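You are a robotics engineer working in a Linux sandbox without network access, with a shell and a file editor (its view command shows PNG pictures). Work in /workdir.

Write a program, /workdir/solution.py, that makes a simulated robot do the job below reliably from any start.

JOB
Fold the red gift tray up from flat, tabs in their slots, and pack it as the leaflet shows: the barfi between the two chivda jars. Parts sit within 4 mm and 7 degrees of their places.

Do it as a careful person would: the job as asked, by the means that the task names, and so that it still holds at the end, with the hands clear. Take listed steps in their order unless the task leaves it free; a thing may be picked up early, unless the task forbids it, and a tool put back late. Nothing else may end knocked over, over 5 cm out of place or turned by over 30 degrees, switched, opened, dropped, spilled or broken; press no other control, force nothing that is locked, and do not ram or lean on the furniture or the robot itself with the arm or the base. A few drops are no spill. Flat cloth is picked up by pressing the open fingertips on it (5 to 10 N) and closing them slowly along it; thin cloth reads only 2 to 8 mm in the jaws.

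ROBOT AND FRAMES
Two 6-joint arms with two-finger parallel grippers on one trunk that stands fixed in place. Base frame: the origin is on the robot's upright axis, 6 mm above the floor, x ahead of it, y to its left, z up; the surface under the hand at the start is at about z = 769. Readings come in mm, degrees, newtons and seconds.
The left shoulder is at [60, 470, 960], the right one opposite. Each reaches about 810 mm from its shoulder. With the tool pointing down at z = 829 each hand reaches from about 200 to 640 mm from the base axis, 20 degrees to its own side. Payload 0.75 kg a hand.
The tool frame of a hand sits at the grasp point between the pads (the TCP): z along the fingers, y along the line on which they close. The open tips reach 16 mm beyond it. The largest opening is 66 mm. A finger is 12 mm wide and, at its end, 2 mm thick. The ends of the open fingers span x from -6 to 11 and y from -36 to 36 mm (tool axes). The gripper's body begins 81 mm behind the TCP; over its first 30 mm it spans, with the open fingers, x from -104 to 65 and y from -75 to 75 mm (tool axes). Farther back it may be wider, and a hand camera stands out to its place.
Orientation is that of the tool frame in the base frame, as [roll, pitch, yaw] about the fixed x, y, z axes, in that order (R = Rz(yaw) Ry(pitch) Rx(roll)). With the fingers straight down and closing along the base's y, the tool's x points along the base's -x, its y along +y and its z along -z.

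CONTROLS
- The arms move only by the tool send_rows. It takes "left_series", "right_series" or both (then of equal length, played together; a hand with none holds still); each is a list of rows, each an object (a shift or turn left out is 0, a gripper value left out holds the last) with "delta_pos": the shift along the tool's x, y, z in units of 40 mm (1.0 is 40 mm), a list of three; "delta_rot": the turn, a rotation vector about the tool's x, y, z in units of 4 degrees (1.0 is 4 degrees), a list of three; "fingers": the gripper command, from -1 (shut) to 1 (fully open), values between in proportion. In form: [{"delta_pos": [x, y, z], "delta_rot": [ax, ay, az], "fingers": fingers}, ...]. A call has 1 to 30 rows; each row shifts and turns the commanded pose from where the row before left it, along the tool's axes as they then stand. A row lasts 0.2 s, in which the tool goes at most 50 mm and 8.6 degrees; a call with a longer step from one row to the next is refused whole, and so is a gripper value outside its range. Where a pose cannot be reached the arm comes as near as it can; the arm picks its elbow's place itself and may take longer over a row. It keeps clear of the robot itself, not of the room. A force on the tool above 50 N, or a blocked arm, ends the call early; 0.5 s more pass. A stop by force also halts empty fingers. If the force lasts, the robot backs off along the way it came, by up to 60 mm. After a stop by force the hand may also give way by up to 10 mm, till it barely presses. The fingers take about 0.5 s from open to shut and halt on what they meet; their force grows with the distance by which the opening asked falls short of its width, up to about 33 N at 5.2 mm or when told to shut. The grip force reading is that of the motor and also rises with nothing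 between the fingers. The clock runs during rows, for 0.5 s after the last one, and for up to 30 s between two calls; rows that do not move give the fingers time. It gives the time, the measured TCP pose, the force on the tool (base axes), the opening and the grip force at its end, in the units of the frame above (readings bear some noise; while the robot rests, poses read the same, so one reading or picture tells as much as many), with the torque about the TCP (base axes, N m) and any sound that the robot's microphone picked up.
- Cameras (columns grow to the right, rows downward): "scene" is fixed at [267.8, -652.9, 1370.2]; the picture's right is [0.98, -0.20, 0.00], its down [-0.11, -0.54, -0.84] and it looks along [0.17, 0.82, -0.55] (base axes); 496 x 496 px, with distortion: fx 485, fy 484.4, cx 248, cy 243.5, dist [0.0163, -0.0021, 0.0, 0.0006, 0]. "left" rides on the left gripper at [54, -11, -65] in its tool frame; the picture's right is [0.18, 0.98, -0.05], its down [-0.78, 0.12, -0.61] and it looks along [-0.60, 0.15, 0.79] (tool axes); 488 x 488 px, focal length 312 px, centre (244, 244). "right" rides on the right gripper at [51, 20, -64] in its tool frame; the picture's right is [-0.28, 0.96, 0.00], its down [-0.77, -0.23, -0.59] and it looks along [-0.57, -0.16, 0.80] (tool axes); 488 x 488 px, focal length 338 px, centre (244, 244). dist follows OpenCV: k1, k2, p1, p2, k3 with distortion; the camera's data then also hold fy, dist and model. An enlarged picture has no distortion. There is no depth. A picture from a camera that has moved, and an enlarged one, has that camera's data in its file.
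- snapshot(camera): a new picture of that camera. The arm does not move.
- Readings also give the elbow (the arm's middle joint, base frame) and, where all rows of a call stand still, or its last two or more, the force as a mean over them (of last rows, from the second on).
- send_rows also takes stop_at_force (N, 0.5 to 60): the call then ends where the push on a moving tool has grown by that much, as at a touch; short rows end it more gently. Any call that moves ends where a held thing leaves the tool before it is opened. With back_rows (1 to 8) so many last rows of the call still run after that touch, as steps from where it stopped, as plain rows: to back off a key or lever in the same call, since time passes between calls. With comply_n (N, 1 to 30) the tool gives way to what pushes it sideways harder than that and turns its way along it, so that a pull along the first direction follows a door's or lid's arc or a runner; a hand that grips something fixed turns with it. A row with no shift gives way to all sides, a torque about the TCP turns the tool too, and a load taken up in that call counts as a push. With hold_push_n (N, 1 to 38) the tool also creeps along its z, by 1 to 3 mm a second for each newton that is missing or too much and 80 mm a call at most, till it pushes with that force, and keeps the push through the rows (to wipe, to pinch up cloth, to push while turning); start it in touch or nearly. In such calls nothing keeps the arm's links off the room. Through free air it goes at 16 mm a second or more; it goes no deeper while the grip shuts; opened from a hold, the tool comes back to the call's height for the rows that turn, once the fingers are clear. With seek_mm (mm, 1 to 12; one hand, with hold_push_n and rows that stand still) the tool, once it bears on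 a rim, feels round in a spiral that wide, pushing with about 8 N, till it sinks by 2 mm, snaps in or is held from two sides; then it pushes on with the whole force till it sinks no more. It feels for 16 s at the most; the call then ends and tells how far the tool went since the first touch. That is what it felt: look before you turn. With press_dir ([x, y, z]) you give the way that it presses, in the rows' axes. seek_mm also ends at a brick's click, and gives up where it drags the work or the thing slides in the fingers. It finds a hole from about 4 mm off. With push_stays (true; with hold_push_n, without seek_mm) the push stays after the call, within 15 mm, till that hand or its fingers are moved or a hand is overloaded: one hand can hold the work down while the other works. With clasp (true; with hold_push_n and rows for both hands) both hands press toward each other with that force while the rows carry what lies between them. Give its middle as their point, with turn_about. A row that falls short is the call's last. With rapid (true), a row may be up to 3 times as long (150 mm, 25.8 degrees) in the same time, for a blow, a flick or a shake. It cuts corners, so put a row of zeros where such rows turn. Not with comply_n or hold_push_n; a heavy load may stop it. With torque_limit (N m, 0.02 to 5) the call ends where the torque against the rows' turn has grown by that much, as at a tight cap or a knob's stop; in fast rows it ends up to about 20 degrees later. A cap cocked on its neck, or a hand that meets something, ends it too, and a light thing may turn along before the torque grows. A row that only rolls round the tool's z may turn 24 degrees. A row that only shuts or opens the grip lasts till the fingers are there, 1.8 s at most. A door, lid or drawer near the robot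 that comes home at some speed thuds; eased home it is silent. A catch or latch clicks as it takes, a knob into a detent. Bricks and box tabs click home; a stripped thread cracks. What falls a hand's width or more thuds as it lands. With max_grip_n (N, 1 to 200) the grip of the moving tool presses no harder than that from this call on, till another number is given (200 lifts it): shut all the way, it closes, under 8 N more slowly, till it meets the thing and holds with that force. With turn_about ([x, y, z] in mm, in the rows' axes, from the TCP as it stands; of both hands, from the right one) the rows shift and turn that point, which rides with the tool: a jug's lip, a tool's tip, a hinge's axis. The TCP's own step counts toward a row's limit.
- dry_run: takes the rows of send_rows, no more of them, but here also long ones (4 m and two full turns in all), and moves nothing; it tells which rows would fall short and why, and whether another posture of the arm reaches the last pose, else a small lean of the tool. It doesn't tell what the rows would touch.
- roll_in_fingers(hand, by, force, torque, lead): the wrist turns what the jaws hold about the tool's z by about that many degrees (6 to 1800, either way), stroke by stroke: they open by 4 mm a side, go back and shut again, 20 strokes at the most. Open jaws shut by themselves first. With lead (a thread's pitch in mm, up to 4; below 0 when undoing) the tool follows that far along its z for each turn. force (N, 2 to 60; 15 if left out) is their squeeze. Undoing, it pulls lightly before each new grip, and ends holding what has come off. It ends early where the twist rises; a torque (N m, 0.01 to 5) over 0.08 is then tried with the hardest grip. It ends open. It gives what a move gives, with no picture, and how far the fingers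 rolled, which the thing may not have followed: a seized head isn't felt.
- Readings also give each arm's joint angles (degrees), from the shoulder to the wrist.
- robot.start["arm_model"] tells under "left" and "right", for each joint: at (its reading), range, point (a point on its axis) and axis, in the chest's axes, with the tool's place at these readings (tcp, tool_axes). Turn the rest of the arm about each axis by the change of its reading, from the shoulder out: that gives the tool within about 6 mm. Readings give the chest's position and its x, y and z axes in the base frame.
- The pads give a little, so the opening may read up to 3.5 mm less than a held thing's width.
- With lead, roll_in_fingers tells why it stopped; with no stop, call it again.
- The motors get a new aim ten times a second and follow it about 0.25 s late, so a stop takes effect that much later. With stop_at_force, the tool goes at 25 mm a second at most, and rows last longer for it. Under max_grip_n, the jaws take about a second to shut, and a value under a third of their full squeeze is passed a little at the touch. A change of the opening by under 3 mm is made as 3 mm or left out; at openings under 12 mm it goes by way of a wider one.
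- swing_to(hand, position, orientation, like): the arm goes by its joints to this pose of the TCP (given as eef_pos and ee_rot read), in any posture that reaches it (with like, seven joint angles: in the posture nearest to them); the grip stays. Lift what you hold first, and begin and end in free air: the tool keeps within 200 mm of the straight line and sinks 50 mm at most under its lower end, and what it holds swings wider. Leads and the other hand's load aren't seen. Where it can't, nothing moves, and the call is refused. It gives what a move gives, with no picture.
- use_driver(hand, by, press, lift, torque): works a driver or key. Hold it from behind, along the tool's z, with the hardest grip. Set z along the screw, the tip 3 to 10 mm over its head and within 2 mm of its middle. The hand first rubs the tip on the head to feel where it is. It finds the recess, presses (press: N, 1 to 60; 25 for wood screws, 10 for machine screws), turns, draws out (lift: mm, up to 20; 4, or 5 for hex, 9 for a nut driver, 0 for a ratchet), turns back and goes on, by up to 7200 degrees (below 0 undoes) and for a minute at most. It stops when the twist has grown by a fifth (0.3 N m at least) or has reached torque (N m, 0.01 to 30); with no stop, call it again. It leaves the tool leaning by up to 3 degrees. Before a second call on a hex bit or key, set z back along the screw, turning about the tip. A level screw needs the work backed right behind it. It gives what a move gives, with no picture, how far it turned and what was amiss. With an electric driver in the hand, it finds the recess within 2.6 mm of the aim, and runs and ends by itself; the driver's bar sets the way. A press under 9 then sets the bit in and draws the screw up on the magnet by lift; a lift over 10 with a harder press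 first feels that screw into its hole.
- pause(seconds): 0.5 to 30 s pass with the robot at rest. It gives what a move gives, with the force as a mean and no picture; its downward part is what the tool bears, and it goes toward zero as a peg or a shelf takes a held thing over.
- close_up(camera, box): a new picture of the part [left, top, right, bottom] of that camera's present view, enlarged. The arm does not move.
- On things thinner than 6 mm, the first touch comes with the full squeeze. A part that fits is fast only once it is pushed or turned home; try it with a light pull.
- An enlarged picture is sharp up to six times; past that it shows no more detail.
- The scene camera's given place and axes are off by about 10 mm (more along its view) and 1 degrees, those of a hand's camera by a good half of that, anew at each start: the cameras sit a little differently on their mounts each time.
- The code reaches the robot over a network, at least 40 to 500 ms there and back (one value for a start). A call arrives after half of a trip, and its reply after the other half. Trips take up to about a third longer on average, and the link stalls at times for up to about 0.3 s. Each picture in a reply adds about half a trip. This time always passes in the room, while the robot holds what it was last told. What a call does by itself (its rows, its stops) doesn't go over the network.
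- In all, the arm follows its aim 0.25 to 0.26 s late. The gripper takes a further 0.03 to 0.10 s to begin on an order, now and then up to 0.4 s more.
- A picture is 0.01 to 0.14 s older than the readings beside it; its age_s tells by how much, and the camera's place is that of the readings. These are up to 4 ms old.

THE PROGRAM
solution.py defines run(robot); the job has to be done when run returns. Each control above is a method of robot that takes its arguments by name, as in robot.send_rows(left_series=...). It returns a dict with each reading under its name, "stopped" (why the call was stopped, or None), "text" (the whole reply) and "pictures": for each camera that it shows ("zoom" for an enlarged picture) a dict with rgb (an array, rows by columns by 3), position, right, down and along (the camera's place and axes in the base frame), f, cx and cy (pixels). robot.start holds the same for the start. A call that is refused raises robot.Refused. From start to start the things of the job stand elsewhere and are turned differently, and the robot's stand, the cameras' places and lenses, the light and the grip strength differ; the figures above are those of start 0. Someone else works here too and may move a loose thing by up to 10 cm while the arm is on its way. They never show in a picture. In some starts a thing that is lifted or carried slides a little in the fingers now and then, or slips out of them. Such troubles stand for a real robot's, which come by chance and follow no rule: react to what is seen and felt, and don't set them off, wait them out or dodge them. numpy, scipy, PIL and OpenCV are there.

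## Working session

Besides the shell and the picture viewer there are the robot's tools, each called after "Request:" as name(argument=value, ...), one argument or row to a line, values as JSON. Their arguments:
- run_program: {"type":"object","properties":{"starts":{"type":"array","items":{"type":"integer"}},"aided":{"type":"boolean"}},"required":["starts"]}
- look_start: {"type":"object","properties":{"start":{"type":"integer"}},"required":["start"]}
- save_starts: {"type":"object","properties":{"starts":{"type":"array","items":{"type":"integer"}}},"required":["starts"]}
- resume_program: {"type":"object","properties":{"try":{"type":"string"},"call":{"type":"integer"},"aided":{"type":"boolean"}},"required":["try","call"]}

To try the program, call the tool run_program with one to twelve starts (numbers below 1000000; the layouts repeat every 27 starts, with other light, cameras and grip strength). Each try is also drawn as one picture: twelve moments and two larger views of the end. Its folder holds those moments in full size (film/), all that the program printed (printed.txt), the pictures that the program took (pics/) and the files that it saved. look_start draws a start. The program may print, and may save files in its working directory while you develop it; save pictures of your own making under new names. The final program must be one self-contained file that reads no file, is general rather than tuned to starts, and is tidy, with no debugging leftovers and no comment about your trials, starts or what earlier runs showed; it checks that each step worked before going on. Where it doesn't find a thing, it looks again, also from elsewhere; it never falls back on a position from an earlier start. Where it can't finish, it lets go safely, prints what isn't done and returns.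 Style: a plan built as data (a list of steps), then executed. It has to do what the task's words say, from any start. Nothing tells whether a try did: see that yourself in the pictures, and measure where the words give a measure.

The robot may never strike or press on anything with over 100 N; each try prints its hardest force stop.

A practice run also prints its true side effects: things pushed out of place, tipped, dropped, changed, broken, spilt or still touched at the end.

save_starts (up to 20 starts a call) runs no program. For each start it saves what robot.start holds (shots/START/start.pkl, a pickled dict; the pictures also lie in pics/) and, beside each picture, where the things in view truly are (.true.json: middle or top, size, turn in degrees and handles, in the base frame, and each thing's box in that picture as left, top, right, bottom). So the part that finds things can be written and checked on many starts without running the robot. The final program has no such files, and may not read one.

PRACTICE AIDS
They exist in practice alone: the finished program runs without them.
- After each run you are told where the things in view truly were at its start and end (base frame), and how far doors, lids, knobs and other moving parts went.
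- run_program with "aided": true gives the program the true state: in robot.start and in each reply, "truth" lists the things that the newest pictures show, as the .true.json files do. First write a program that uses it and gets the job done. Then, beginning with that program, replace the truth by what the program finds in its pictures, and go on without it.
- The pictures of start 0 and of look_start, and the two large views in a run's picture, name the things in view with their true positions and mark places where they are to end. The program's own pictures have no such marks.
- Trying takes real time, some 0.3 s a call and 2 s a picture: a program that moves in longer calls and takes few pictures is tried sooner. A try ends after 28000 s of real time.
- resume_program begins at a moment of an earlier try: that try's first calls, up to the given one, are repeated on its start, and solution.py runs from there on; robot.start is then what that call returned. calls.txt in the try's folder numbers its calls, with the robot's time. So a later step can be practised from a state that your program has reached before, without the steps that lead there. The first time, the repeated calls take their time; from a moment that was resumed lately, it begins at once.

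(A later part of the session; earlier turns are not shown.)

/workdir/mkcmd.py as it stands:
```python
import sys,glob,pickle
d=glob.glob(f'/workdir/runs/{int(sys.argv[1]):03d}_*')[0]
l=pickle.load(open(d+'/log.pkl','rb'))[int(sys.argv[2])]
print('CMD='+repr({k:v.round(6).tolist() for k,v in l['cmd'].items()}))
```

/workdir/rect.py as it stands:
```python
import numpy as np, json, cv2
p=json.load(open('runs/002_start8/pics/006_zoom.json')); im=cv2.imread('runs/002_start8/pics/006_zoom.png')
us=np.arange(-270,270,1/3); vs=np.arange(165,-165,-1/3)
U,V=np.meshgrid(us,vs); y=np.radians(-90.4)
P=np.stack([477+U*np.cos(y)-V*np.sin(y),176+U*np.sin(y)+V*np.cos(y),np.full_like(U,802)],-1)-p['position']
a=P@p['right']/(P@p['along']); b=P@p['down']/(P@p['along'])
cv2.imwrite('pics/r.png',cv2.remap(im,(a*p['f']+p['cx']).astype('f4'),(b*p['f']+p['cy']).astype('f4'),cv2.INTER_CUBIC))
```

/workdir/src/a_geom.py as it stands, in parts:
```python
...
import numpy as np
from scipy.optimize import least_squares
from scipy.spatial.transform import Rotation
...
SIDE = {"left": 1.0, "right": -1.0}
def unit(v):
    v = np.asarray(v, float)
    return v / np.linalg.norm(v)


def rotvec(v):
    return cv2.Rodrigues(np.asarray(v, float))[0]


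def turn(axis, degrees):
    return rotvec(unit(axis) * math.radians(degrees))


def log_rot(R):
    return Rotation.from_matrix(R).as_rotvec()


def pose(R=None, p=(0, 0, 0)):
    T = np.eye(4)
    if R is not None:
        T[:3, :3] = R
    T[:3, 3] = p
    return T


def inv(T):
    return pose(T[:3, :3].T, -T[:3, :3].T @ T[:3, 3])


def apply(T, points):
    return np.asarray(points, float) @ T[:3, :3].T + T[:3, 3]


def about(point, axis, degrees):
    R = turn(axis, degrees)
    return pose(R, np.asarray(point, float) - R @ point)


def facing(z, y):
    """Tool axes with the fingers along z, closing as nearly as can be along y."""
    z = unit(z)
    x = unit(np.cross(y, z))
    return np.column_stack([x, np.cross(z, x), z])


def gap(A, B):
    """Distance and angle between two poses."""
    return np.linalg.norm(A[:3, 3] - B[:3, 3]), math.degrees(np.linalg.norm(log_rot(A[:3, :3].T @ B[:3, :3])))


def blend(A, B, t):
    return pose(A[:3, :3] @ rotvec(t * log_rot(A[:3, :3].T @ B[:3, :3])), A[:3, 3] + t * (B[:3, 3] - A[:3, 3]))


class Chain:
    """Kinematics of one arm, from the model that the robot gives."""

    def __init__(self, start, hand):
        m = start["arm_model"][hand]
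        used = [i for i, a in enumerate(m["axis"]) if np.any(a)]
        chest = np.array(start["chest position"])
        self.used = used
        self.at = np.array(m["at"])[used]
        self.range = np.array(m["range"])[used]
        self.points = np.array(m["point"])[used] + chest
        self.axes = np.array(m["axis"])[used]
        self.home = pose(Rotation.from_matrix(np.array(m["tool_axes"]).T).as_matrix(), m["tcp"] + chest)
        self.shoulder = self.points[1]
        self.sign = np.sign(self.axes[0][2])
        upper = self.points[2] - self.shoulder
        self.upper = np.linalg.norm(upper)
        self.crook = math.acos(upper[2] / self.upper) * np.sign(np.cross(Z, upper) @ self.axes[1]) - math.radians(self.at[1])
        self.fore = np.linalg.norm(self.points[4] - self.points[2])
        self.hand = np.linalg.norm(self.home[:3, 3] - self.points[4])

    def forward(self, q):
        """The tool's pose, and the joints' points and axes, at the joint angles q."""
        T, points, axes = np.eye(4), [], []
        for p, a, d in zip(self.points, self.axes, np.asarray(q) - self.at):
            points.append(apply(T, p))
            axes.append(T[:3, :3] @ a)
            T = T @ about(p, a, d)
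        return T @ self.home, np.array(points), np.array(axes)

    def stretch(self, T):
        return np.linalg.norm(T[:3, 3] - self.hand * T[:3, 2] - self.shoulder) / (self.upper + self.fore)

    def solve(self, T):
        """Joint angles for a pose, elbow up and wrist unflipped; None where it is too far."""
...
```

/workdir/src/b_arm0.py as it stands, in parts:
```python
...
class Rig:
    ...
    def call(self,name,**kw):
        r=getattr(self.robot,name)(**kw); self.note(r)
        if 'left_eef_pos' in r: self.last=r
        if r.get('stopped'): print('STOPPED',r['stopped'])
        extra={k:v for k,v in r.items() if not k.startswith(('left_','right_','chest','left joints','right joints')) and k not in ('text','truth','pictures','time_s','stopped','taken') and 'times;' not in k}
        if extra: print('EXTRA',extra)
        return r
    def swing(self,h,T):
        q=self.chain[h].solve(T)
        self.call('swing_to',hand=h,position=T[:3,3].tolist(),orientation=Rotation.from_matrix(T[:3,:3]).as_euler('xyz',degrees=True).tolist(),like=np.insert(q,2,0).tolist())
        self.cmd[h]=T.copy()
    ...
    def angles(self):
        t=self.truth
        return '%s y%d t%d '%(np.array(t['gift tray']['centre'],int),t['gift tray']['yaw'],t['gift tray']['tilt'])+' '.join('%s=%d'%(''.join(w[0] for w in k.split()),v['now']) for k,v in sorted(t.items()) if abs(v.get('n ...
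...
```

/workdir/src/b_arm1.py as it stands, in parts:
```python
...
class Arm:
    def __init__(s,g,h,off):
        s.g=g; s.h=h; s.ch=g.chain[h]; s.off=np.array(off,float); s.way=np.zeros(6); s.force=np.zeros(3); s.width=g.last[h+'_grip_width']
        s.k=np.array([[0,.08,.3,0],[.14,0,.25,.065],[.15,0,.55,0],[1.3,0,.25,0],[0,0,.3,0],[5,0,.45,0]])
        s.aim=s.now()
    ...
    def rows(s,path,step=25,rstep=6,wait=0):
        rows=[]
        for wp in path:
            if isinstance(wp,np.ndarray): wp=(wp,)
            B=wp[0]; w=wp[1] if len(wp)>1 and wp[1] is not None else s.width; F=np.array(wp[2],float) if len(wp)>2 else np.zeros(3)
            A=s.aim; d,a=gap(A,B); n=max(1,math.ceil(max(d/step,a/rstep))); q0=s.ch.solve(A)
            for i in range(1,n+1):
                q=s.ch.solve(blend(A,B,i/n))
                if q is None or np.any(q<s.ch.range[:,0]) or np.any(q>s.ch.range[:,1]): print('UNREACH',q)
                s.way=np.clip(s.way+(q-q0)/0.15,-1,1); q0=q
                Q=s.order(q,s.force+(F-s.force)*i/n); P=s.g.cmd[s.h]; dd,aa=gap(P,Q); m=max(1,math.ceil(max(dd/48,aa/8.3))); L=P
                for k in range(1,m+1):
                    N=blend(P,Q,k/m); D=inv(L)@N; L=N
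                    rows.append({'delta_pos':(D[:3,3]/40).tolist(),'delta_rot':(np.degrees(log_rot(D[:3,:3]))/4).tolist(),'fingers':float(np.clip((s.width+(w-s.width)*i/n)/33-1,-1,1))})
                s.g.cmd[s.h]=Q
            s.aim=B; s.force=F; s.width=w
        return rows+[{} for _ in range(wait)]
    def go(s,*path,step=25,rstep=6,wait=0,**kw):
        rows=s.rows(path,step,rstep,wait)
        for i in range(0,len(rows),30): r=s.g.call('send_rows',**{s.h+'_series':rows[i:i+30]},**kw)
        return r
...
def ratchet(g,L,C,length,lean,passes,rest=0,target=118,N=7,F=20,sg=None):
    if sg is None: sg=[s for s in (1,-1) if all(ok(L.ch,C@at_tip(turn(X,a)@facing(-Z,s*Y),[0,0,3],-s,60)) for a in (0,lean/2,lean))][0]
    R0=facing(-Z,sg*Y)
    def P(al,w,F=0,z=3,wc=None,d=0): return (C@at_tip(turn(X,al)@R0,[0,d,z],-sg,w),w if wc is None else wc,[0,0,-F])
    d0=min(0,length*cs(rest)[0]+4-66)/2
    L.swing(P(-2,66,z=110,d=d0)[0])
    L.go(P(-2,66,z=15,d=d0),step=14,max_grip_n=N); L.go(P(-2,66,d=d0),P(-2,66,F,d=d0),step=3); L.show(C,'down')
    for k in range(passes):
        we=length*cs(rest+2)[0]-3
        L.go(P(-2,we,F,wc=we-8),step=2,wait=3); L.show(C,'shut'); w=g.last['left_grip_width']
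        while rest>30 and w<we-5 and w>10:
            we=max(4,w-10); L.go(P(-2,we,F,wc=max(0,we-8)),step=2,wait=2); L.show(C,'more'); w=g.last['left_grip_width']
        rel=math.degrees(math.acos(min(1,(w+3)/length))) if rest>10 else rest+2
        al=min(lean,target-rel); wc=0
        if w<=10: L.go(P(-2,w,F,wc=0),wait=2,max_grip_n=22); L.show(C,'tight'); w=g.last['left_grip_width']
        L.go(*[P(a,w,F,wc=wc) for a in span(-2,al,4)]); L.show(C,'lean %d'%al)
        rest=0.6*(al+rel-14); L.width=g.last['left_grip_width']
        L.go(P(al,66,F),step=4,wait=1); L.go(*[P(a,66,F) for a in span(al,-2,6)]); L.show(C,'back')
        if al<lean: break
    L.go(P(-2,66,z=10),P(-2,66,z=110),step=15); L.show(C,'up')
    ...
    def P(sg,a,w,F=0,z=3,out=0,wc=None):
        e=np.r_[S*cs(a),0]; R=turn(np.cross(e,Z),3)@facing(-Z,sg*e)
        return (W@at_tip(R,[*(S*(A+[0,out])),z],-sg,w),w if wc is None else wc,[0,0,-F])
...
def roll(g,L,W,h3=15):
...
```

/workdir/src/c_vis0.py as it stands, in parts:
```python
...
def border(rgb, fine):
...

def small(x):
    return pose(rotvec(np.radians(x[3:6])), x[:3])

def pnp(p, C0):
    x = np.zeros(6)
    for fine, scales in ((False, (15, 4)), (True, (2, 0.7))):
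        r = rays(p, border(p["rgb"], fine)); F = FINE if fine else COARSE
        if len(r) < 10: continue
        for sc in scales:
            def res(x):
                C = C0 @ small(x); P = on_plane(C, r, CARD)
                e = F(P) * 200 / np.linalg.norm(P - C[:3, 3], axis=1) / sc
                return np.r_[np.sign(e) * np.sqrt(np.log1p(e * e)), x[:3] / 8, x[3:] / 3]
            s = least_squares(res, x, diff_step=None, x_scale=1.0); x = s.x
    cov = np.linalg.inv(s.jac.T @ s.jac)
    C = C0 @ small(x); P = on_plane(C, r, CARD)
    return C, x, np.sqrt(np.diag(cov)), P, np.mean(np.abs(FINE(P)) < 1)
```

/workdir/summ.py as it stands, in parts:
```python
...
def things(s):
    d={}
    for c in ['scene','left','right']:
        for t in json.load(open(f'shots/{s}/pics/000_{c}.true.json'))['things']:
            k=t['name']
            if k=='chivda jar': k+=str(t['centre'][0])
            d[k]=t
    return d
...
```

View /workdir/pics/m1.png

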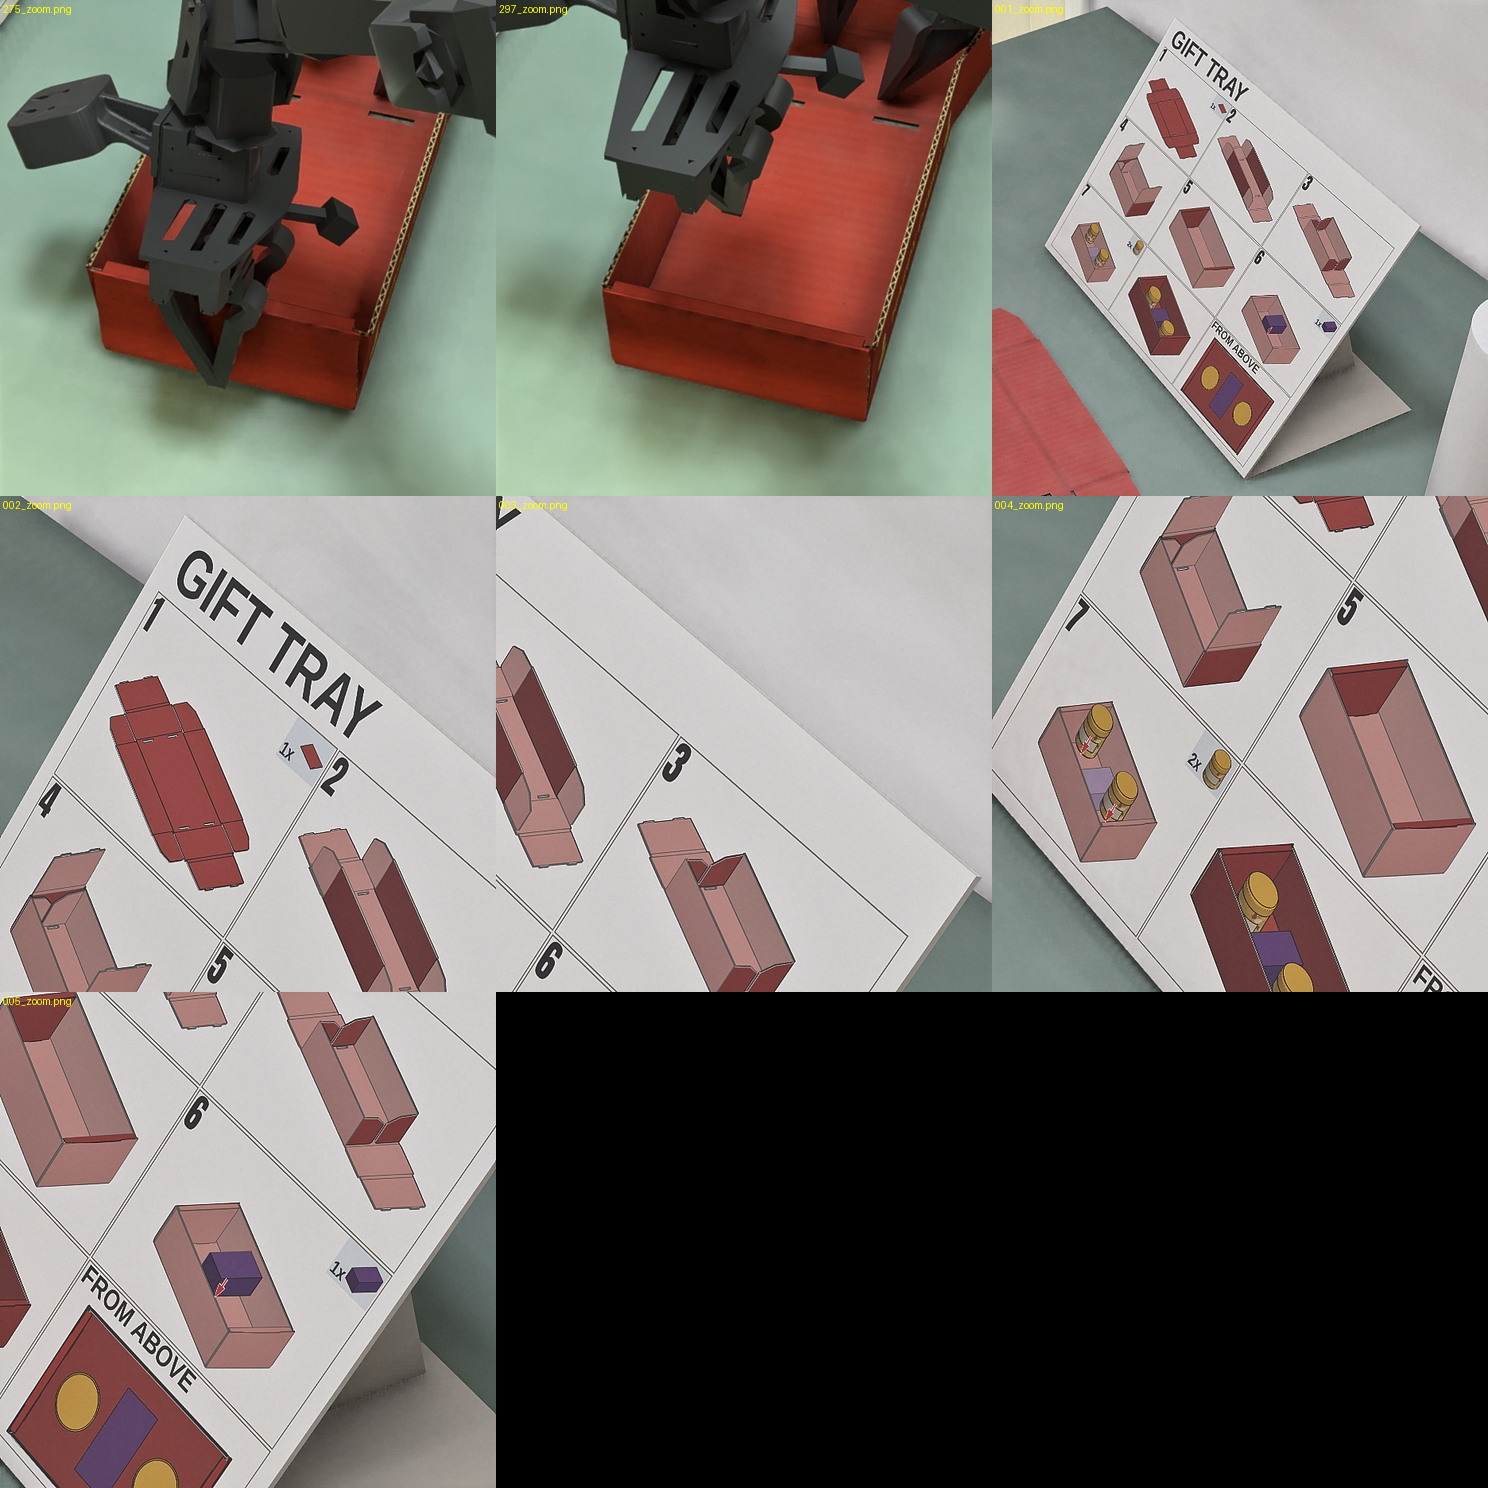

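```bash
cd /workdir && mkdir -p old && mv src/b_arm0.py src/b_arm1.py src/c_vis0.py t[1-5].py geo.py rect.py lib.py mkcmd.py old/ && mv exp old/exp && mkdir exp && cat >> src/a_geom.py <<'E'

    def reaches(self, T, stretch=0.985):
        q = self.solve(T)
        return q is not None and self.stretch(T) < stretch and np.all(q > self.range[:, 0] + 3) and np.all(q < self.range[:, 1] - 3)

    def loads(self, q):
        """The torques of the arm's own weight on its joints, and those of one newton at the tool."""
        T, points, axes = self.forward(q)
        weight = np.zeros(6)
        for p, kg, n in ((points[1:3].mean(0), 0.8, 2), (points[[2, 4]].mean(0), 0.95, 3), (apply(T, [-15, 0, -120]), 0.85, 6)):
            weight[:n] += kg * 9.81e-3 * (np.cross(p - points, -Z) * axes).sum(1)[:n]
        return weight, np.cross(axes, T[:3, 3] - points) / 1000
E
python3 - <<'E'
s=open('/workdir/src/a_geom.py').read()
s=s.replace('''class Chain:''','''def small(x):
    """The pose made of a shift in mm and a rotation vector in degrees."""
    return pose(rotvec(np.radians(x[3:6])), x[:3])


def level(x, y, z, yaw):
    return pose(turn(Z, yaw), (x, y, z))


def heading(v):
    return math.degrees(math.atan2(v[1], v[0]))


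def ray(degrees):
    return np.array([math.cos(math.radians(degrees)), math.sin(math.radians(degrees))])


def span(start, end, step):
    """Even steps from start to end, without the start."""
    return np.linspace(start, end, int(abs(end - start) / step) + 2)[1:]


def raised(T, by):
    return pose(None, by * Z) @ T


def at_tip(R, point, finger=0, width=0.0):
    """The tool pose that puts the tip of one finger (-1 or 1; 0 is midway) at a point."""
    return pose(R, np.asarray(point, float) - R @ (3, finger * width / 2, 16))


class Chain:''')
open('/workdir/src/a_geom.py','w').write(s)
E
cat > src/b_arm.py <<'E'


# ---------------------------------------------------------------- the arms

OPEN = 66.0
GIVE = np.array([0.7, 0.18, 0.2, 2.0, 0.8, 5.0])  # degrees that each joint yields to one N m
# A joint rests off its command by: its load, a constant, its friction, and friction that grows with the load.
LAG = np.array([[0, 0, 0.3, 0], [0.14, 0, 0.25, 0.065], [0.15, 0, 0.55, 0], [1.3, 0, 0.25, 0], [0, 0, 0.3, 0], [5, 0, 0.45, 0]])
LAG_DOUBT = np.array([[0.01, 0.1, 0.3, 0.01], [0.1, 0.1, 0.2, 0.04], [0.1, 0.1, 0.3, 0.04], [0.6, 0.1, 0.3, 0.2], [0.5, 0.1, 0.3, 0.2], [2, 0.1, 0.4, 0.5]])


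class Trouble(Exception):
    """A step did not go as it should."""


class Link:
    """Calls the robot, and keeps its newest readings and the count of clicks heard."""

    def __init__(self, robot):
        self.robot, self.last, self.clicks = robot, robot.start, 0

    def call(self, control, **arguments):
        try:
            reply = getattr(self.robot, control)(**arguments)
        except self.robot.Refused as why:
            raise Trouble(f"{control} was refused: {why}") from None
        if "left_eef_pos" in reply:
            self.last = reply
        self.clicks += str(reply.get("heard")).count("click")
        return reply


class Arm:
    """Moves a hand through true poses: it makes up for the joints' offsets, sag and friction.

    A waypoint is a pose, or a tuple of pose, opening and, if wanted, the force to press with."""

    def __init__(self, link, hand):
        self.link, self.hand, self.chain = link, hand, Chain(link.last, hand)
        self.given_mount = inv(self.read()) @ camera_pose(link.last["pictures"][hand])
        self.errors = np.zeros(12)
        self.lag, self.rests = LAG.copy(), []
        self.sent = self.aim = self.read()
        self.way, self.push, self.bias = np.zeros(6), np.zeros(3), np.zeros(3)
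        self.width = self.opening()

    def reading(self, name):
        return self.link.last[f"{self.hand}_{name}"]

    def read(self):
        return pose(Rotation.from_euler("xyz", self.reading("ee_rot"), degrees=True).as_matrix(), self.reading("eef_pos"))

    def joints(self):
        return np.array(self.reading("joint angles"))[self.chain.used]

    def opening(self):
        return self.reading("grip_width")

    def true(self, read, q, errors):
        return self.chain.forward(q + errors[:6])[0] @ inv(self.chain.forward(q)[0]) @ read

    def now(self):
        return self.true(self.read(), self.joints(), self.errors)

    def mount(self):
        return self.given_mount @ small(self.errors[6:])

    def tip(self, finger=0):
        return apply(self.now(), (3, finger * self.opening() / 2, 16))

    def balls(self, T, width):
        """Centres and radii of balls that cover the hand and the arm with the tool at T."""
        hand = [(2, s * (width / 2 + 0.25 * d), 16 - d, 7 + 0.15 * d) for s in (-1, 1) for d in (4, 12, 21, 31, 43, 57, 73)]
        hand += [(0, y, -100, 30) for y in (-52, 0, 52)] + [(0, 0, z, 42) for z in (-135, -175, -215)]
        hand = np.array(hand + [(-78, 0, -105, 35), (-45, 0, -130, 25), (*self.given_mount[:3, 3], 15)])
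        centres, radii, q = apply(T, hand[:, :3]), hand[:, 3], self.chain.solve(T)
        if q is None:
            return centres, radii
        p = self.chain.forward(q)[1]
        return np.vstack([centres, np.linspace(p[1], p[2], 7), np.linspace(p[2], p[4], 7)]), np.r_[radii, np.full(14, 50)]

    def leaning(self, point, lean, roll=0.0, aside=0.0):
        """Tool axes with the fingers down, tipped away from the shoulder by lean and to its left by aside."""
        return turn(Z, heading(point - self.chain.shoulder)) @ turn(X, aside) @ turn(Y, -lean) @ facing(-Z, Y) @ turn(Z, roll)

    def _terms(self, weight):
        return np.column_stack([weight, np.ones(6), -self.way, -self.way * np.abs(weight)])

    def _command(self, q, push):
        weight, lever = self.chain.loads(q)
        return q - self.errors[:6] - (self.lag * self._terms(weight)).sum(1) + GIVE * (lever @ push)

    def _solve(self, T):
        q = self.chain.solve(pose(None, self.bias) @ T)
        if q is None or np.any(q < self.chain.range[:, 0]) or np.any(q > self.chain.range[:, 1]):
            raise Trouble(f"the {self.hand} hand does not reach there")
        return q

    def _learn(self, command, moved):
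        """Refit the lag of the joints with where they have now come to rest in free air."""
        self.rests.append((self._terms(self.chain.loads(command)[0]) * moved[:, None], self.joints() - command))
        for j in range(6):
            A, b = np.array([r[0][j] for r in self.rests]), np.array([r[1][j] for r in self.rests])
            self.lag[j] = LAG[j] + np.linalg.solve(A.T @ A + np.diag((0.1 / LAG_DOUBT[j]) ** 2), A.T @ np.clip(b - A @ LAG[j], -2, 2))

    def swing(self, T):
        """Go to a pose by the joints, through free air."""
        self.bias, self.push = np.zeros(3), np.zeros(3)
        q = self._solve(T)
        change = q - self.joints() - self.errors[:6]
        self.way = np.sign(change)
        command = self._command(q, self.push)
        S = self.chain.forward(command)[0]
        reply = self.link.call("swing_to", hand=self.hand, position=S[:3, 3].tolist(), like=np.insert(command, 2, 0).tolist(),
                               orientation=Rotation.from_matrix(S[:3, :3]).as_euler("xyz", degrees=True).tolist())
        self.sent, self.aim = S, T
        self._check(reply)
        self._learn(command, np.abs(change) > 2)

    def go(self, *path, step=20.0, swivel=6.0, wait=0, grip=None):
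        """Go straight through waypoints, by at most step mm and swivel degrees a row; grip limits the squeeze."""
        rows, sent, aim, width, push = [], self.sent, self.aim, self.width, self.push
        last = self.chain.solve(pose(None, self.bias) @ aim)
        for point in path:
            T, w, F = (*point, np.zeros(3))[:3] if isinstance(point, tuple) else (point, width, np.zeros(3))
            for t in span(0, 1, 1 / max(1e-3, *np.divide(gap(aim, T), (step, swivel)))):
                q = self._solve(blend(aim, T, t))
                if last is not None:
                    self.way = np.clip(self.way + (q - last) / 0.15, -1, 1)
                last, first, S = q, sent, self.chain.forward(self._command(q, push + t * (F - push)))[0]
                for part in span(0, 1, 1 / max(1e-3, *np.divide(gap(first, S), (48, 8.3)))):
                    D = inv(sent) @ blend(first, S, part)
                    sent = blend(first, S, part)
                    rows.append({"delta_pos": (D[:3, 3] / 40).tolist(), "delta_rot": (np.degrees(log_rot(D[:3, :3])) / 4).tolist(),
                                 "fingers": float(np.clip(2 * (width + t * (w - width)) / OPEN - 1, -1, 1))})
                sent = S
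            aim, width, push = T, w, np.asarray(F, float)
        self.sent, self.aim, self.width, self.push = sent, aim, width, push
        rows += [{}] * wait
        for i in range(0, len(rows), 30):
            self._check(self.link.call("send_rows", **{self.hand + "_series": rows[i:i + 30]}, **({"max_grip_n": grip} if grip else {})))

    def _check(self, reply):
        """After a stop or a shortfall the robot holds the pose that it has got to."""
        why = reply.get("stopped") or next((key for key in reply if "out of reach" in key), None)
        if why:
            self.sent, self.aim, self.width = self.read(), self.now(), self.opening()
            self.bias, self.push = np.zeros(3), np.zeros(3)
            raise Trouble(f"the {self.hand} hand was stopped: {why}")

    def trim(self, within=0.8):
        """Take out what is left of the position's error, in free air."""
        for _ in range(3):
            error = self.aim[:3, 3] - self.now()[:3, 3]
            if not within < np.linalg.norm(error) < 12:
                return
            self.bias = self.bias + 0.8 * error
            target, self.aim = self.aim, pose(None, -0.8 * error) @ self.aim
            self.go(target, wait=1)

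    def grip(self, width, force=None, wait=2):
        self.go((self.aim, width, self.push), wait=wait, grip=force)

    def rise(self, height):
        """Lift the fingertips to this height, drawing the hand in where its reach ends."""
        T = raised(self.aim, max(0.0, height - self.tip()[2]))
        while self.chain.stretch(T) > 0.985:
            T = pose(None, 5 * unit((self.chain.shoulder - T[:3, 3]) * (1, 1, 0))) @ T
        self.go(T, step=15)
E
cat > src/c_see.py <<'E'


# ---------------------------------------------------------------- pictures

def camera_pose(picture):
    axes = np.column_stack([picture["right"], picture["down"], picture["along"]])
    return pose(Rotation.from_matrix(axes).as_matrix(), picture["position"])


def tint(rgb, colour):
    """How strongly each pixel has this colour, and which pixels have it."""
    r, g, b = cv2.split(cv2.GaussianBlur(rgb.astype(np.float32), (0, 0), 0.8))
    if colour == "red":
        strength = (r - g) / (r + g + 20)
        return strength, (strength > 0.2) & (b < 0.8 * r) & (g - b < 0.6 * (r - g))
    if colour == "purple":
        strength = (b - g) / (b + g + 20)
        return strength, (strength > 0.16) & (b > r) & (r > 0.9 * g)
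    strength = (np.minimum(r, g) - b) / (g + b + 20)
    return strength, (strength > 0.27) & (r > 0.95 * g) & (g > 0.62 * r)


class View:
    """A picture without distortion, its camera's true pose, and the pixels that the robot may hide."""

    def __init__(self, picture, camera, balls):
        self.rgb, self.camera = picture["rgb"], camera
        self.f, self.centre = picture["f"], np.array([picture["cx"], picture["cy"]], float)
        self.free = np.ones(self.rgb.shape[:2], np.uint8)
        if picture.get("dist") is not None:
            K = np.array([[self.f, 0, self.centre[0]], [0, picture["fy"], self.centre[1]], [0, 0, 1]])
            square = np.array([K[0], [0, self.f, self.centre[1]], K[2]])
            self.rgb, self.free = (cv2.undistort(a, K, np.array(picture["dist"], float), None, square) for a in (self.rgb, self.free))
        rim = np.array([ray(a) for a in range(0, 360, 30)])
        for c, r in zip(apply(inv(camera), balls[0]), balls[1] + 3):
            if c[2] > r:
                disc = c + r * rim @ facing(c, Y)[:, :2].T
                cv2.fillConvexPoly(self.free, np.int32(np.clip(disc[:, :2] / disc[:, 2:] * self.f + self.centre, -5000, 5000)), 0)

    def project(self, points):
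        c = apply(inv(self.camera), points)
        return c[..., :2] / np.maximum(c[..., 2:], 20) * self.f + self.centre

    def on_plane(self, pixels, z):
        d = np.column_stack([(pixels - self.centre) / self.f, np.ones(len(pixels))]) @ self.camera[:3, :3].T
        return self.camera[:3, 3] + d * ((z - self.camera[2, 3]) / np.minimum(d[:, 2:], -0.05))

    def patches(self, colour):
        """The patches of one colour, holes filled, the largest first."""
        self.strength, mask = tint(self.rgb, colour)
        mask = cv2.morphologyEx(np.uint8(mask), cv2.MORPH_OPEN, np.ones((2, 2)))
        mask = cv2.morphologyEx(mask, cv2.MORPH_CLOSE, np.ones((7, 7)))
        outlines = sorted(cv2.findContours(mask, cv2.RETR_EXTERNAL, cv2.CHAIN_APPROX_NONE)[0], key=cv2.contourArea, reverse=True)
        return [cv2.drawContours(np.zeros_like(mask), [c], 0, 1, -1) for c in outlines[:12] if cv2.contourArea(c) > 40]

    def take(self, mask):
        """Take this mask as the thing to be fitted, and find its border to a part of a pixel."""
        self.coarse = cv2.resize(mask * 255, None, fx=0.5, fy=0.5, interpolation=cv2.INTER_AREA) > 127
        self.counts = self.free[::2, ::2][:self.coarse.shape[0], :self.coarse.shape[1]] > 0
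        usable = cv2.erode(self.free, np.ones((9, 9)), borderValue=0)
        p = np.vstack([np.zeros((0, 2), int)] + [c[::3, 0] for c in cv2.findContours(mask, cv2.RETR_EXTERNAL, cv2.CHAIN_APPROX_NONE)[0]])
        p = p[usable[p[:, 1], p[:, 0]] > 0]
        inward = np.dstack(np.gradient(cv2.GaussianBlur(np.float32(mask), (0, 0), 2))[::-1])[p[:, 1], p[:, 0]]
        inward /= np.linalg.norm(inward, axis=1, keepdims=True) + 1e-9
        s = np.arange(-3.5, 3.1, 0.5)
        line = p[:, None] + s[:, None] * inward[:, None]
        rise = np.maximum(np.diff(map_coordinates(self.strength, [line[..., 1], line[..., 0]], order=1), axis=1), 0) ** 2 + 1e-12
        self.border = p + inward * (rise @ (s[1:] - 0.25) / rise.sum(1))[:, None]

    def outlines(self, solids):
        corners = np.split(self.project(np.vstack(solids)), np.cumsum([len(s) for s in solids])[:-1])
        return [c[cv2.convexHull(np.float32(c), returnPoints=False)[:, 0]] for c in corners]

    def drawn(self, solids):
        mask = np.zeros(self.coarse.shape, np.uint8)
        for outline in self.outlines(solids):
            cv2.fillConvexPoly(mask, np.int32(outline * 8 - 4), 1, shift=4)
        return mask > 0

    def mismatch(self, solids):
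        """The area in which these convex solids and the mask differ, as a share of the mask."""
        return np.count_nonzero((self.drawn(solids) != self.coarse) & self.counts) / (np.count_nonzero(self.coarse & self.counts) + 10)

    def misses(self, solids):
        """By how many pixels each point of the border lies outside these convex solids."""
        result = np.full(len(self.border), 1e3)
        for corners in self.outlines(solids):
            normals = (np.roll(corners, -1, 0) - corners)[:, ::-1] * (1, -1)
            normals /= np.linalg.norm(normals, axis=1, keepdims=True) + 1e-12
            result = np.minimum(result, (normals @ self.border.T - (corners * normals).sum(1)[:, None]).max(0))
        return result


def descend(cost, x, steps, rounds=4):
    """Lower a cost one number at a time, in ever smaller steps."""
    x, best = np.array(x, float), cost(x)
    for scale in 0.5 ** np.arange(rounds):
        for _ in range(12):
            before = best
            for i in np.nonzero(steps)[0]:
                for sign in (1, -1):
                    trial = x.copy()
                    trial[i] += sign * scale * steps[i]
                    value = cost(trial)
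                    if value < best:
                        x, best = trial, value
                        break
            if best == before:
                break
    return x, best


def fit(views, shape, doubt, starts=None):
    """The numbers x for which the solids shape(x) match the views, each expected within its doubt of 0.

    Also gives the share of the border that is explained, and the fit's Jacobian."""
    doubt = np.asarray(doubt, float)
    loose = doubt > 0

    def rough(x):
        solids = shape(x)
        return np.mean([v.mismatch(solids) for v in views]) + 0.001 * np.sum(np.log1p((x[loose] / doubt[loose]) ** 2))

    def misses(y):
        x[loose] = y
        solids = shape(x)
        return np.concatenate([v.misses(solids) for v in views])

    def residuals(y, scale):
        e = misses(y) / scale
        return np.r_[e / np.sqrt(1 + e * e / 4), 3 * y / doubt[loose]]

    x = min((descend(rough, s, doubt) for s in starts or [np.zeros(len(doubt))]), key=lambda found: found[1])[0]
    for scale in (2.5, 0.7):
        result = least_squares(residuals, x[loose], args=(scale,), x_scale=doubt[loose], max_nfev=25, ftol=1e-4)
    return x, np.mean(np.r_[np.abs(misses(result.x)) < 2, np.zeros(3)]), result.jac
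E
cat > src/d_tray.py <<'E'


# ---------------------------------------------------------------- the tray

# In the tray's own axes x runs along it, toward the end that is being folded, and z is 0 on the table.
CARD = 3.0
HALF_WIDTH, WALL = 69.0, 63.0
EAR_CREASE = 104.9
END_CREASES = (108.3, 171.3, 178.2)
FLAP_END = 239.1


def plate(half):
    """The corners of both faces of a piece of card."""
    return np.array([[(x, y, z) for x, y in half] for z in (0, CARD)], float)


def mirrored(half):
    return plate(half + [(x, -y) for x, y in half]).reshape(-1, 3)


FLOOR = mirrored([(-108.3, 69), (108.3, 69)])
LONG_WALL = plate([(-104.9, 69), (104.9, 69), (104.9, 131.9), (-104.9, 131.9)])
EAR = plate([(104.9, 129.9), (144.9, 127.2), (169.7, 113.9), (169.7, 76.2), (165.7, 72.2), (104.9, 72.2)])
END = [mirrored([(108.3, 68.7), (113, 70.4), (171.8, 70.4)]), mirrored([(171.3, 66.5), (178.2, 66.3)]),
       mirrored([(178.2, 66.3), (FLAP_END, 63.4)])]
# Places in Tray.angles, by side (the sign of y) and end (the sign of x).
WALLS = {1: 0, -1: 1}
EARS = {(1, 1): 2, (1, -1): 3, (-1, 1): 4, (-1, -1): 5}
ENDS = {1: [6, 7, 8], -1: [9, 10, 11]}


class Tray:
    """Where the tray lies, and how far each of its creases is folded."""

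    def __init__(self, place, angles=None):
        self.place, self.angles = place, np.zeros(12) if angles is None else np.array(angles, float)

    def at(self, x, y, z=0.0):
        return apply(self.place, (x, y, z))

    def reversed(self):
        """The same tray, with its axes turned toward the other end."""
        return Tray(self.place @ level(0, 0, 0, 180), self.angles[[1, 0, 5, 4, 3, 2, 9, 10, 11, 6, 7, 8]])

    def solids(self, eye):
        """Its red parts. The cut edges of long walls and ears are not red, so of these only the face toward the eye."""
        solids = [apply(self.place, FLOOR)]
        for side, i in WALLS.items():
            wall = about((0, HALF_WIDTH, CARD / 2), X, self.angles[i])
            parts = [(self.place @ np.diag([1, side, 1, 1]) @ wall, LONG_WALL)]
            for end in ENDS:
                ear = about((EAR_CREASE, 0, CARD / 2), -Y, self.angles[EARS[end, side]])
                parts.append((self.place @ np.diag([end, side, 1, 1]) @ wall @ ear, EAR))
            solids += [apply(T, faces[int((eye - T[:3, 3]) @ T[:3, 2] > 0)]) for T, faces in parts]
        for end, creases in ENDS.items():
            T = self.place @ np.diag([end, 1, 1, 1])
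            for x, i, corners in zip(END_CREASES, creases, END):
                T = T @ about((x, 0, CARD / 2), -Y, self.angles[i])
                solids.append(apply(T, corners))
        return solids


def take_red(view, tray):
    """Take the red patches of a view that can belong to the tray, and not the leaflet's drawings."""
    patches = view.patches("red")
    if not patches:
        raise Trouble("the tray is not in view")
    expected = np.zeros_like(patches[0])
    for outline in view.outlines(tray.solids(view.camera[:3, 3])):
        cv2.fillConvexPoly(expected, np.int32(outline), 1)
    view.take(sum(p for p in patches if p.sum() > 0.4 * patches[0].sum() or (p & expected).sum() > 0.8 * p.sum()))


def sight_blank(view, place, shift, tilt):
    """The flat blank's pose as this view has it, in all six numbers, and the weights of their errors."""
    take_red(view, Tray(place))
    middle = view.on_plane(2 * np.argwhere(view.coarse).mean(0)[None, ::-1], place[2, 3])[0]
    pivot = inv(place) @ pose(place[:3, :3], middle)

    def moved(x):
        return place @ pivot @ small(x) @ inv(pivot)

    x, explained, jacobian = fit([view], lambda x: Tray(moved(x)).solids(view.camera[:3, 3]), [shift] * 3 + [tilt] * 3)
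    return moved(x), pivot, np.linalg.cholesky(jacobian.T @ jacobian).T, explained


def guess_blank(view):
    """A first pose of the blank, from the size and the long axis of the largest red patch."""
    patches = view.patches("red")
    if not patches:
        raise Trouble("no red tray is in view")
    pixels = cv2.findContours(patches[0], cv2.RETR_EXTERNAL, cv2.CHAIN_APPROX_NONE)[0][0][:, 0]
    eye, z = view.camera[2, 3], view.camera[2, 3] - 700
    area = sum(cv2.contourArea(cv2.convexHull(np.float32(s[:, :2]))) for s in Tray(np.eye(4)).solids(Z))
    z = eye - (eye - z) * math.sqrt(area / cv2.contourArea(np.float32(view.on_plane(pixels, z)[:, :2])))
    m = cv2.moments(np.float32(view.on_plane(pixels, z)[:, :2]))
    return level(m["m10"] / m["m00"], m["m01"] / m["m00"], z, heading((m["mu20"] - m["mu02"], 2 * m["mu11"])) / 2 % 180)
E
sed -i 's/^from scipy.optimize import least_squares/from scipy.ndimage import map_coordinates\nfrom scipy.optimize import least_squares/' src/a_geom.py
cat > lib.py <<'E'
import glob,pickle,time,os,sys
for f in sorted(glob.glob('/workdir/src/[a-z]_*.py')): exec(compile(open(f).read(),f,'exec'))
np.set_printoptions(suppress=True,linewidth=200,precision=2)
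from summ import things
class Fake:
    def __init__(s,n): s.start=pickle.load(open(f'/workdir/shots/{n}/start.pkl','rb'))
def overlay(v,solids=(),k=1):
    im=cv2.resize(v.rgb[...,::-1].copy(),None,fx=k,fy=k,interpolation=cv2.INTER_CUBIC); fr=cv2.resize(v.free,None,fx=k,fy=k)
    im[fr==0]=im[fr==0]*0.7+(70,0,0)
    if len(solids):
        for o in v.outlines(solids): cv2.polylines(im,[np.int32(((o+.5)*k-.5)*16)],True,(0,255,255),1,cv2.LINE_AA,4)
        for p,e in zip(v.border,v.misses(solids)): cv2.circle(im,tuple(np.int32((p+.5)*k)),1,(0,255,0) if abs(e)<2 else (255,0,255),-1)
    return im
def sheet(ims,cols,size=400,name='/workdir/pics/m1.png'):
    ims=[cv2.resize(i,(size,size*i.shape[0]//i.shape[1]),interpolation=cv2.INTER_AREA) for i in ims]; ims+=[ims[0]*0]*(-len(ims)%cols)
    cv2.imwrite(name,np.vstack([np.hstack(ims[i:i+cols]) for i in range(0,len(ims),cols)]))
E
cat > t1.py <<'E'
from lib import *
ims=[]
for s in list(range(29))+[54,55]:
    link=Link(Fake(s)); arms=[Arm(link,h) for h in SIDE]; b=[a.balls(a.now(),66) for a in arms]
    p=link.last['pictures']['scene']; v=View(p,camera_pose(p),[np.concatenate(k) for k in zip(*b)])
    t=time.time(); G=guess_blank(v); P,_,_,ex=sight_blank(v,G,20,2); d=things(s)['gift tray']; c=np.array(d['centre'])-[0,0,1.5]
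    print(s,(G[:3,3]-c).round(),'%.1f'%(heading(G[:3,0])-180-d['yaw']),(P[:3,3]-c).round(),'%.1f'%(heading(P[:3,0])-180-d['yaw']),np.degrees(P[:2,2]).round(1),'%.2f %.1fs'%(ex,time.time()-t),np.round(gap(arms[0].read(),arms[0].chain.forward(arms[0].joints())[0]),1))
    ims.append(overlay(v,Tray(P).solids(v.camera[:3,3])))
sheet([ims[i] for i in (0,2,18,19,22,23)],3,496)
print(arms[0].chain.hand,arms[0].chain.upper,arms[0].chain.fore,arms[0].chain.range)
E
python3 t1.py
```

```text
0 [ 24.  24. -38.] 1.4 [ 17.  11. -27.] -0.4 [-0.2  0.7] 0.98 0.1s [0.4 0.1]
1 [ 29. -11. -10.] 0.4 [ 29. -10.  -6.] 0.3 [-1.3  0.1] 0.98 0.1s [0.6 0.1]
2 [ 12.  -2. -33.] 2.2 [ 1. -1. -5.] -0.7 [-0.5  0.1] 0.98 0.1s [0.6 0.1]
3 [  2. -18. -20.] -0.0 [  2.  -9. -10.] 0.2 [ 0.3 -0.3] 0.99 0.1s [0.5 0.1]
4 [ 40.   7. -32.] -1.6 [ 28. -11. -13.] -1.1 [-0.8  0.3] 0.97 0.1s [0.4 0.1]
5 [ 10. -12. -49.] -1.1 [  5.   6. -31.] 0.1 [ 0.2 -0.6] 0.98 0.1s [0.3 0.1]
6 [-15.  13.  17.] -0.1 [-14.  14.  17.] -0.1 [-0.1  0.3] 0.99 0.1s [0.2 0.1]
7 [-13.  -2. -31.] -0.2 [-15.   8. -17.] 0.3 [ 0.6 -0.3] 0.98 0.1s [0.3 0.1]
8 [ -7.   8. -30.] 0.0 [-13.  -4. -14.] -0.6 [0.4 0.5] 0.98 0.1s [0.6 0.1]
9 [-11.  -4.   6.] -0.8 [-8. -3. 11.] -0.3 [ 1.1 -0. ] 0.99 0.1s [0.3 0.2]
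10 [  2.  -5. -28.] -0.4 [  2.   1. -17.] 0.2 [ 0.4 -1.1] 0.99 0.1s [0.3 0.1]
11 [ -4.   8. -41.] -1.0 [ -6.  13. -31.] -0.1 [-0.  -1.2] 0.99 0.1s [0.7 0.1]
12 [ 10.  -8. -10.] 0.8 [ 8. -2. -2.] 0.9 [-0.1  0. ] 0.99 0.1s [0.3 0.1]
13 [ 2. -3. -5.] 0.4 [ 1.  1. -1.] 0.7 [ 0.2 -0.1] 0.99 0.1s [0.7 0.1]
14 [ 10.  18. -13.] 0.9 [ 6. 28. -1.] 1.3 [ 0.3 -0.5] 0.98 0.1s [0.1 0.1]
15 [  5. -19. -18.] 0.0 [  7. -12.  -2.] 0.2 [-0.   0.3] 0.99 0.1s [0.5 0.1]
16 [ -4. -28. -18.] -0.9 [ -4. -23.  -9.] -0.7 [0.3 0.4] 0.98 0.1s [0.2 0.1]
17 [  1.   3. -10.] 0.1 [ 1.  6. -5.] -0.2 [-0.7  0.3] 0.99 0.1s [0.4 0.1]
18 [ 6. -2.  2.] -0.4 [ 2. -4.  5.] -0.1 [-0.2 -0.3] 0.99 0.1s [0.2 0.1]
19 [ -9.  38. -66.] 3.1 [-27.  11. -29.] 2.0 [ 0.6 -0.4] 0.96 0.1s [0.2 0.1]
20 [-7. -4. -0.] 0.1 [-8.  9. 11.] 0.5 [0.9 0.1] 0.98 0.1s [0.5 0.1]
21 [ 13.  10. -16.] -0.6 [ 7. 20. -6.] 0.0 [-0.6 -0.4] 0.98 0.1s [0.5 0. ]
22 [ 13.  30. -15.] -0.6 [ 8. 15.  4.] 0.3 [-0.6 -0.7] 0.97 0.1s [0.7 0.1]
23 [  29.  150. -166.] 1.0 [  12.  148. -159.] -0.9 [ 0.1 -2.5] 0.56 0.2s [0.2 0.1]
24 [ 12.   2. -15.] -0.2 [ 8.  8. -3.] -0.1 [-0.3 -0. ] 0.98 0.1s [0.3 0.1]
25 [  5. -23.  -1.] 1.0 [  6. -21.  -0.] 1.3 [0.2 1. ] 0.99 0.1s [0.5 0.1]
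26 [-17.  15.   5.] -0.2 [-15.  15.   5.] -0.2 [-0.  -0.3] 0.99 0.1s [0.3 0.1]
27 [  9. -11.  -5.] -0.3 [ 9. -8. -1.] -0.3 [-0.3  0.3] 0.99 0.1s [0.2 0.1]
28 [ 2.  1. -8.] -0.7 [ 1.  5. -4.] -0.1 [-0.1 -0.2] 0.98 0.1s [0.6 0. ]
54 [-5. -3.  2.] 0.2 [-6.  1.  7.] 0.4 [0.  0.3] 0.99 0.1s [0.5 0.1]
55 [ 10.  18. -14.] 1.7 [ 1. 11. -2.] 1.5 [-1.   0.2] 0.97 0.1s [0.6 0.1]
199.75472459994538 305.8813822382787 300.0396140512116 [[-175.  175.]
 [-104.   70.]
 [   2.  178.]
 [-175.  175.]
 [-105.  126.]
 [-175.  175.]]
```

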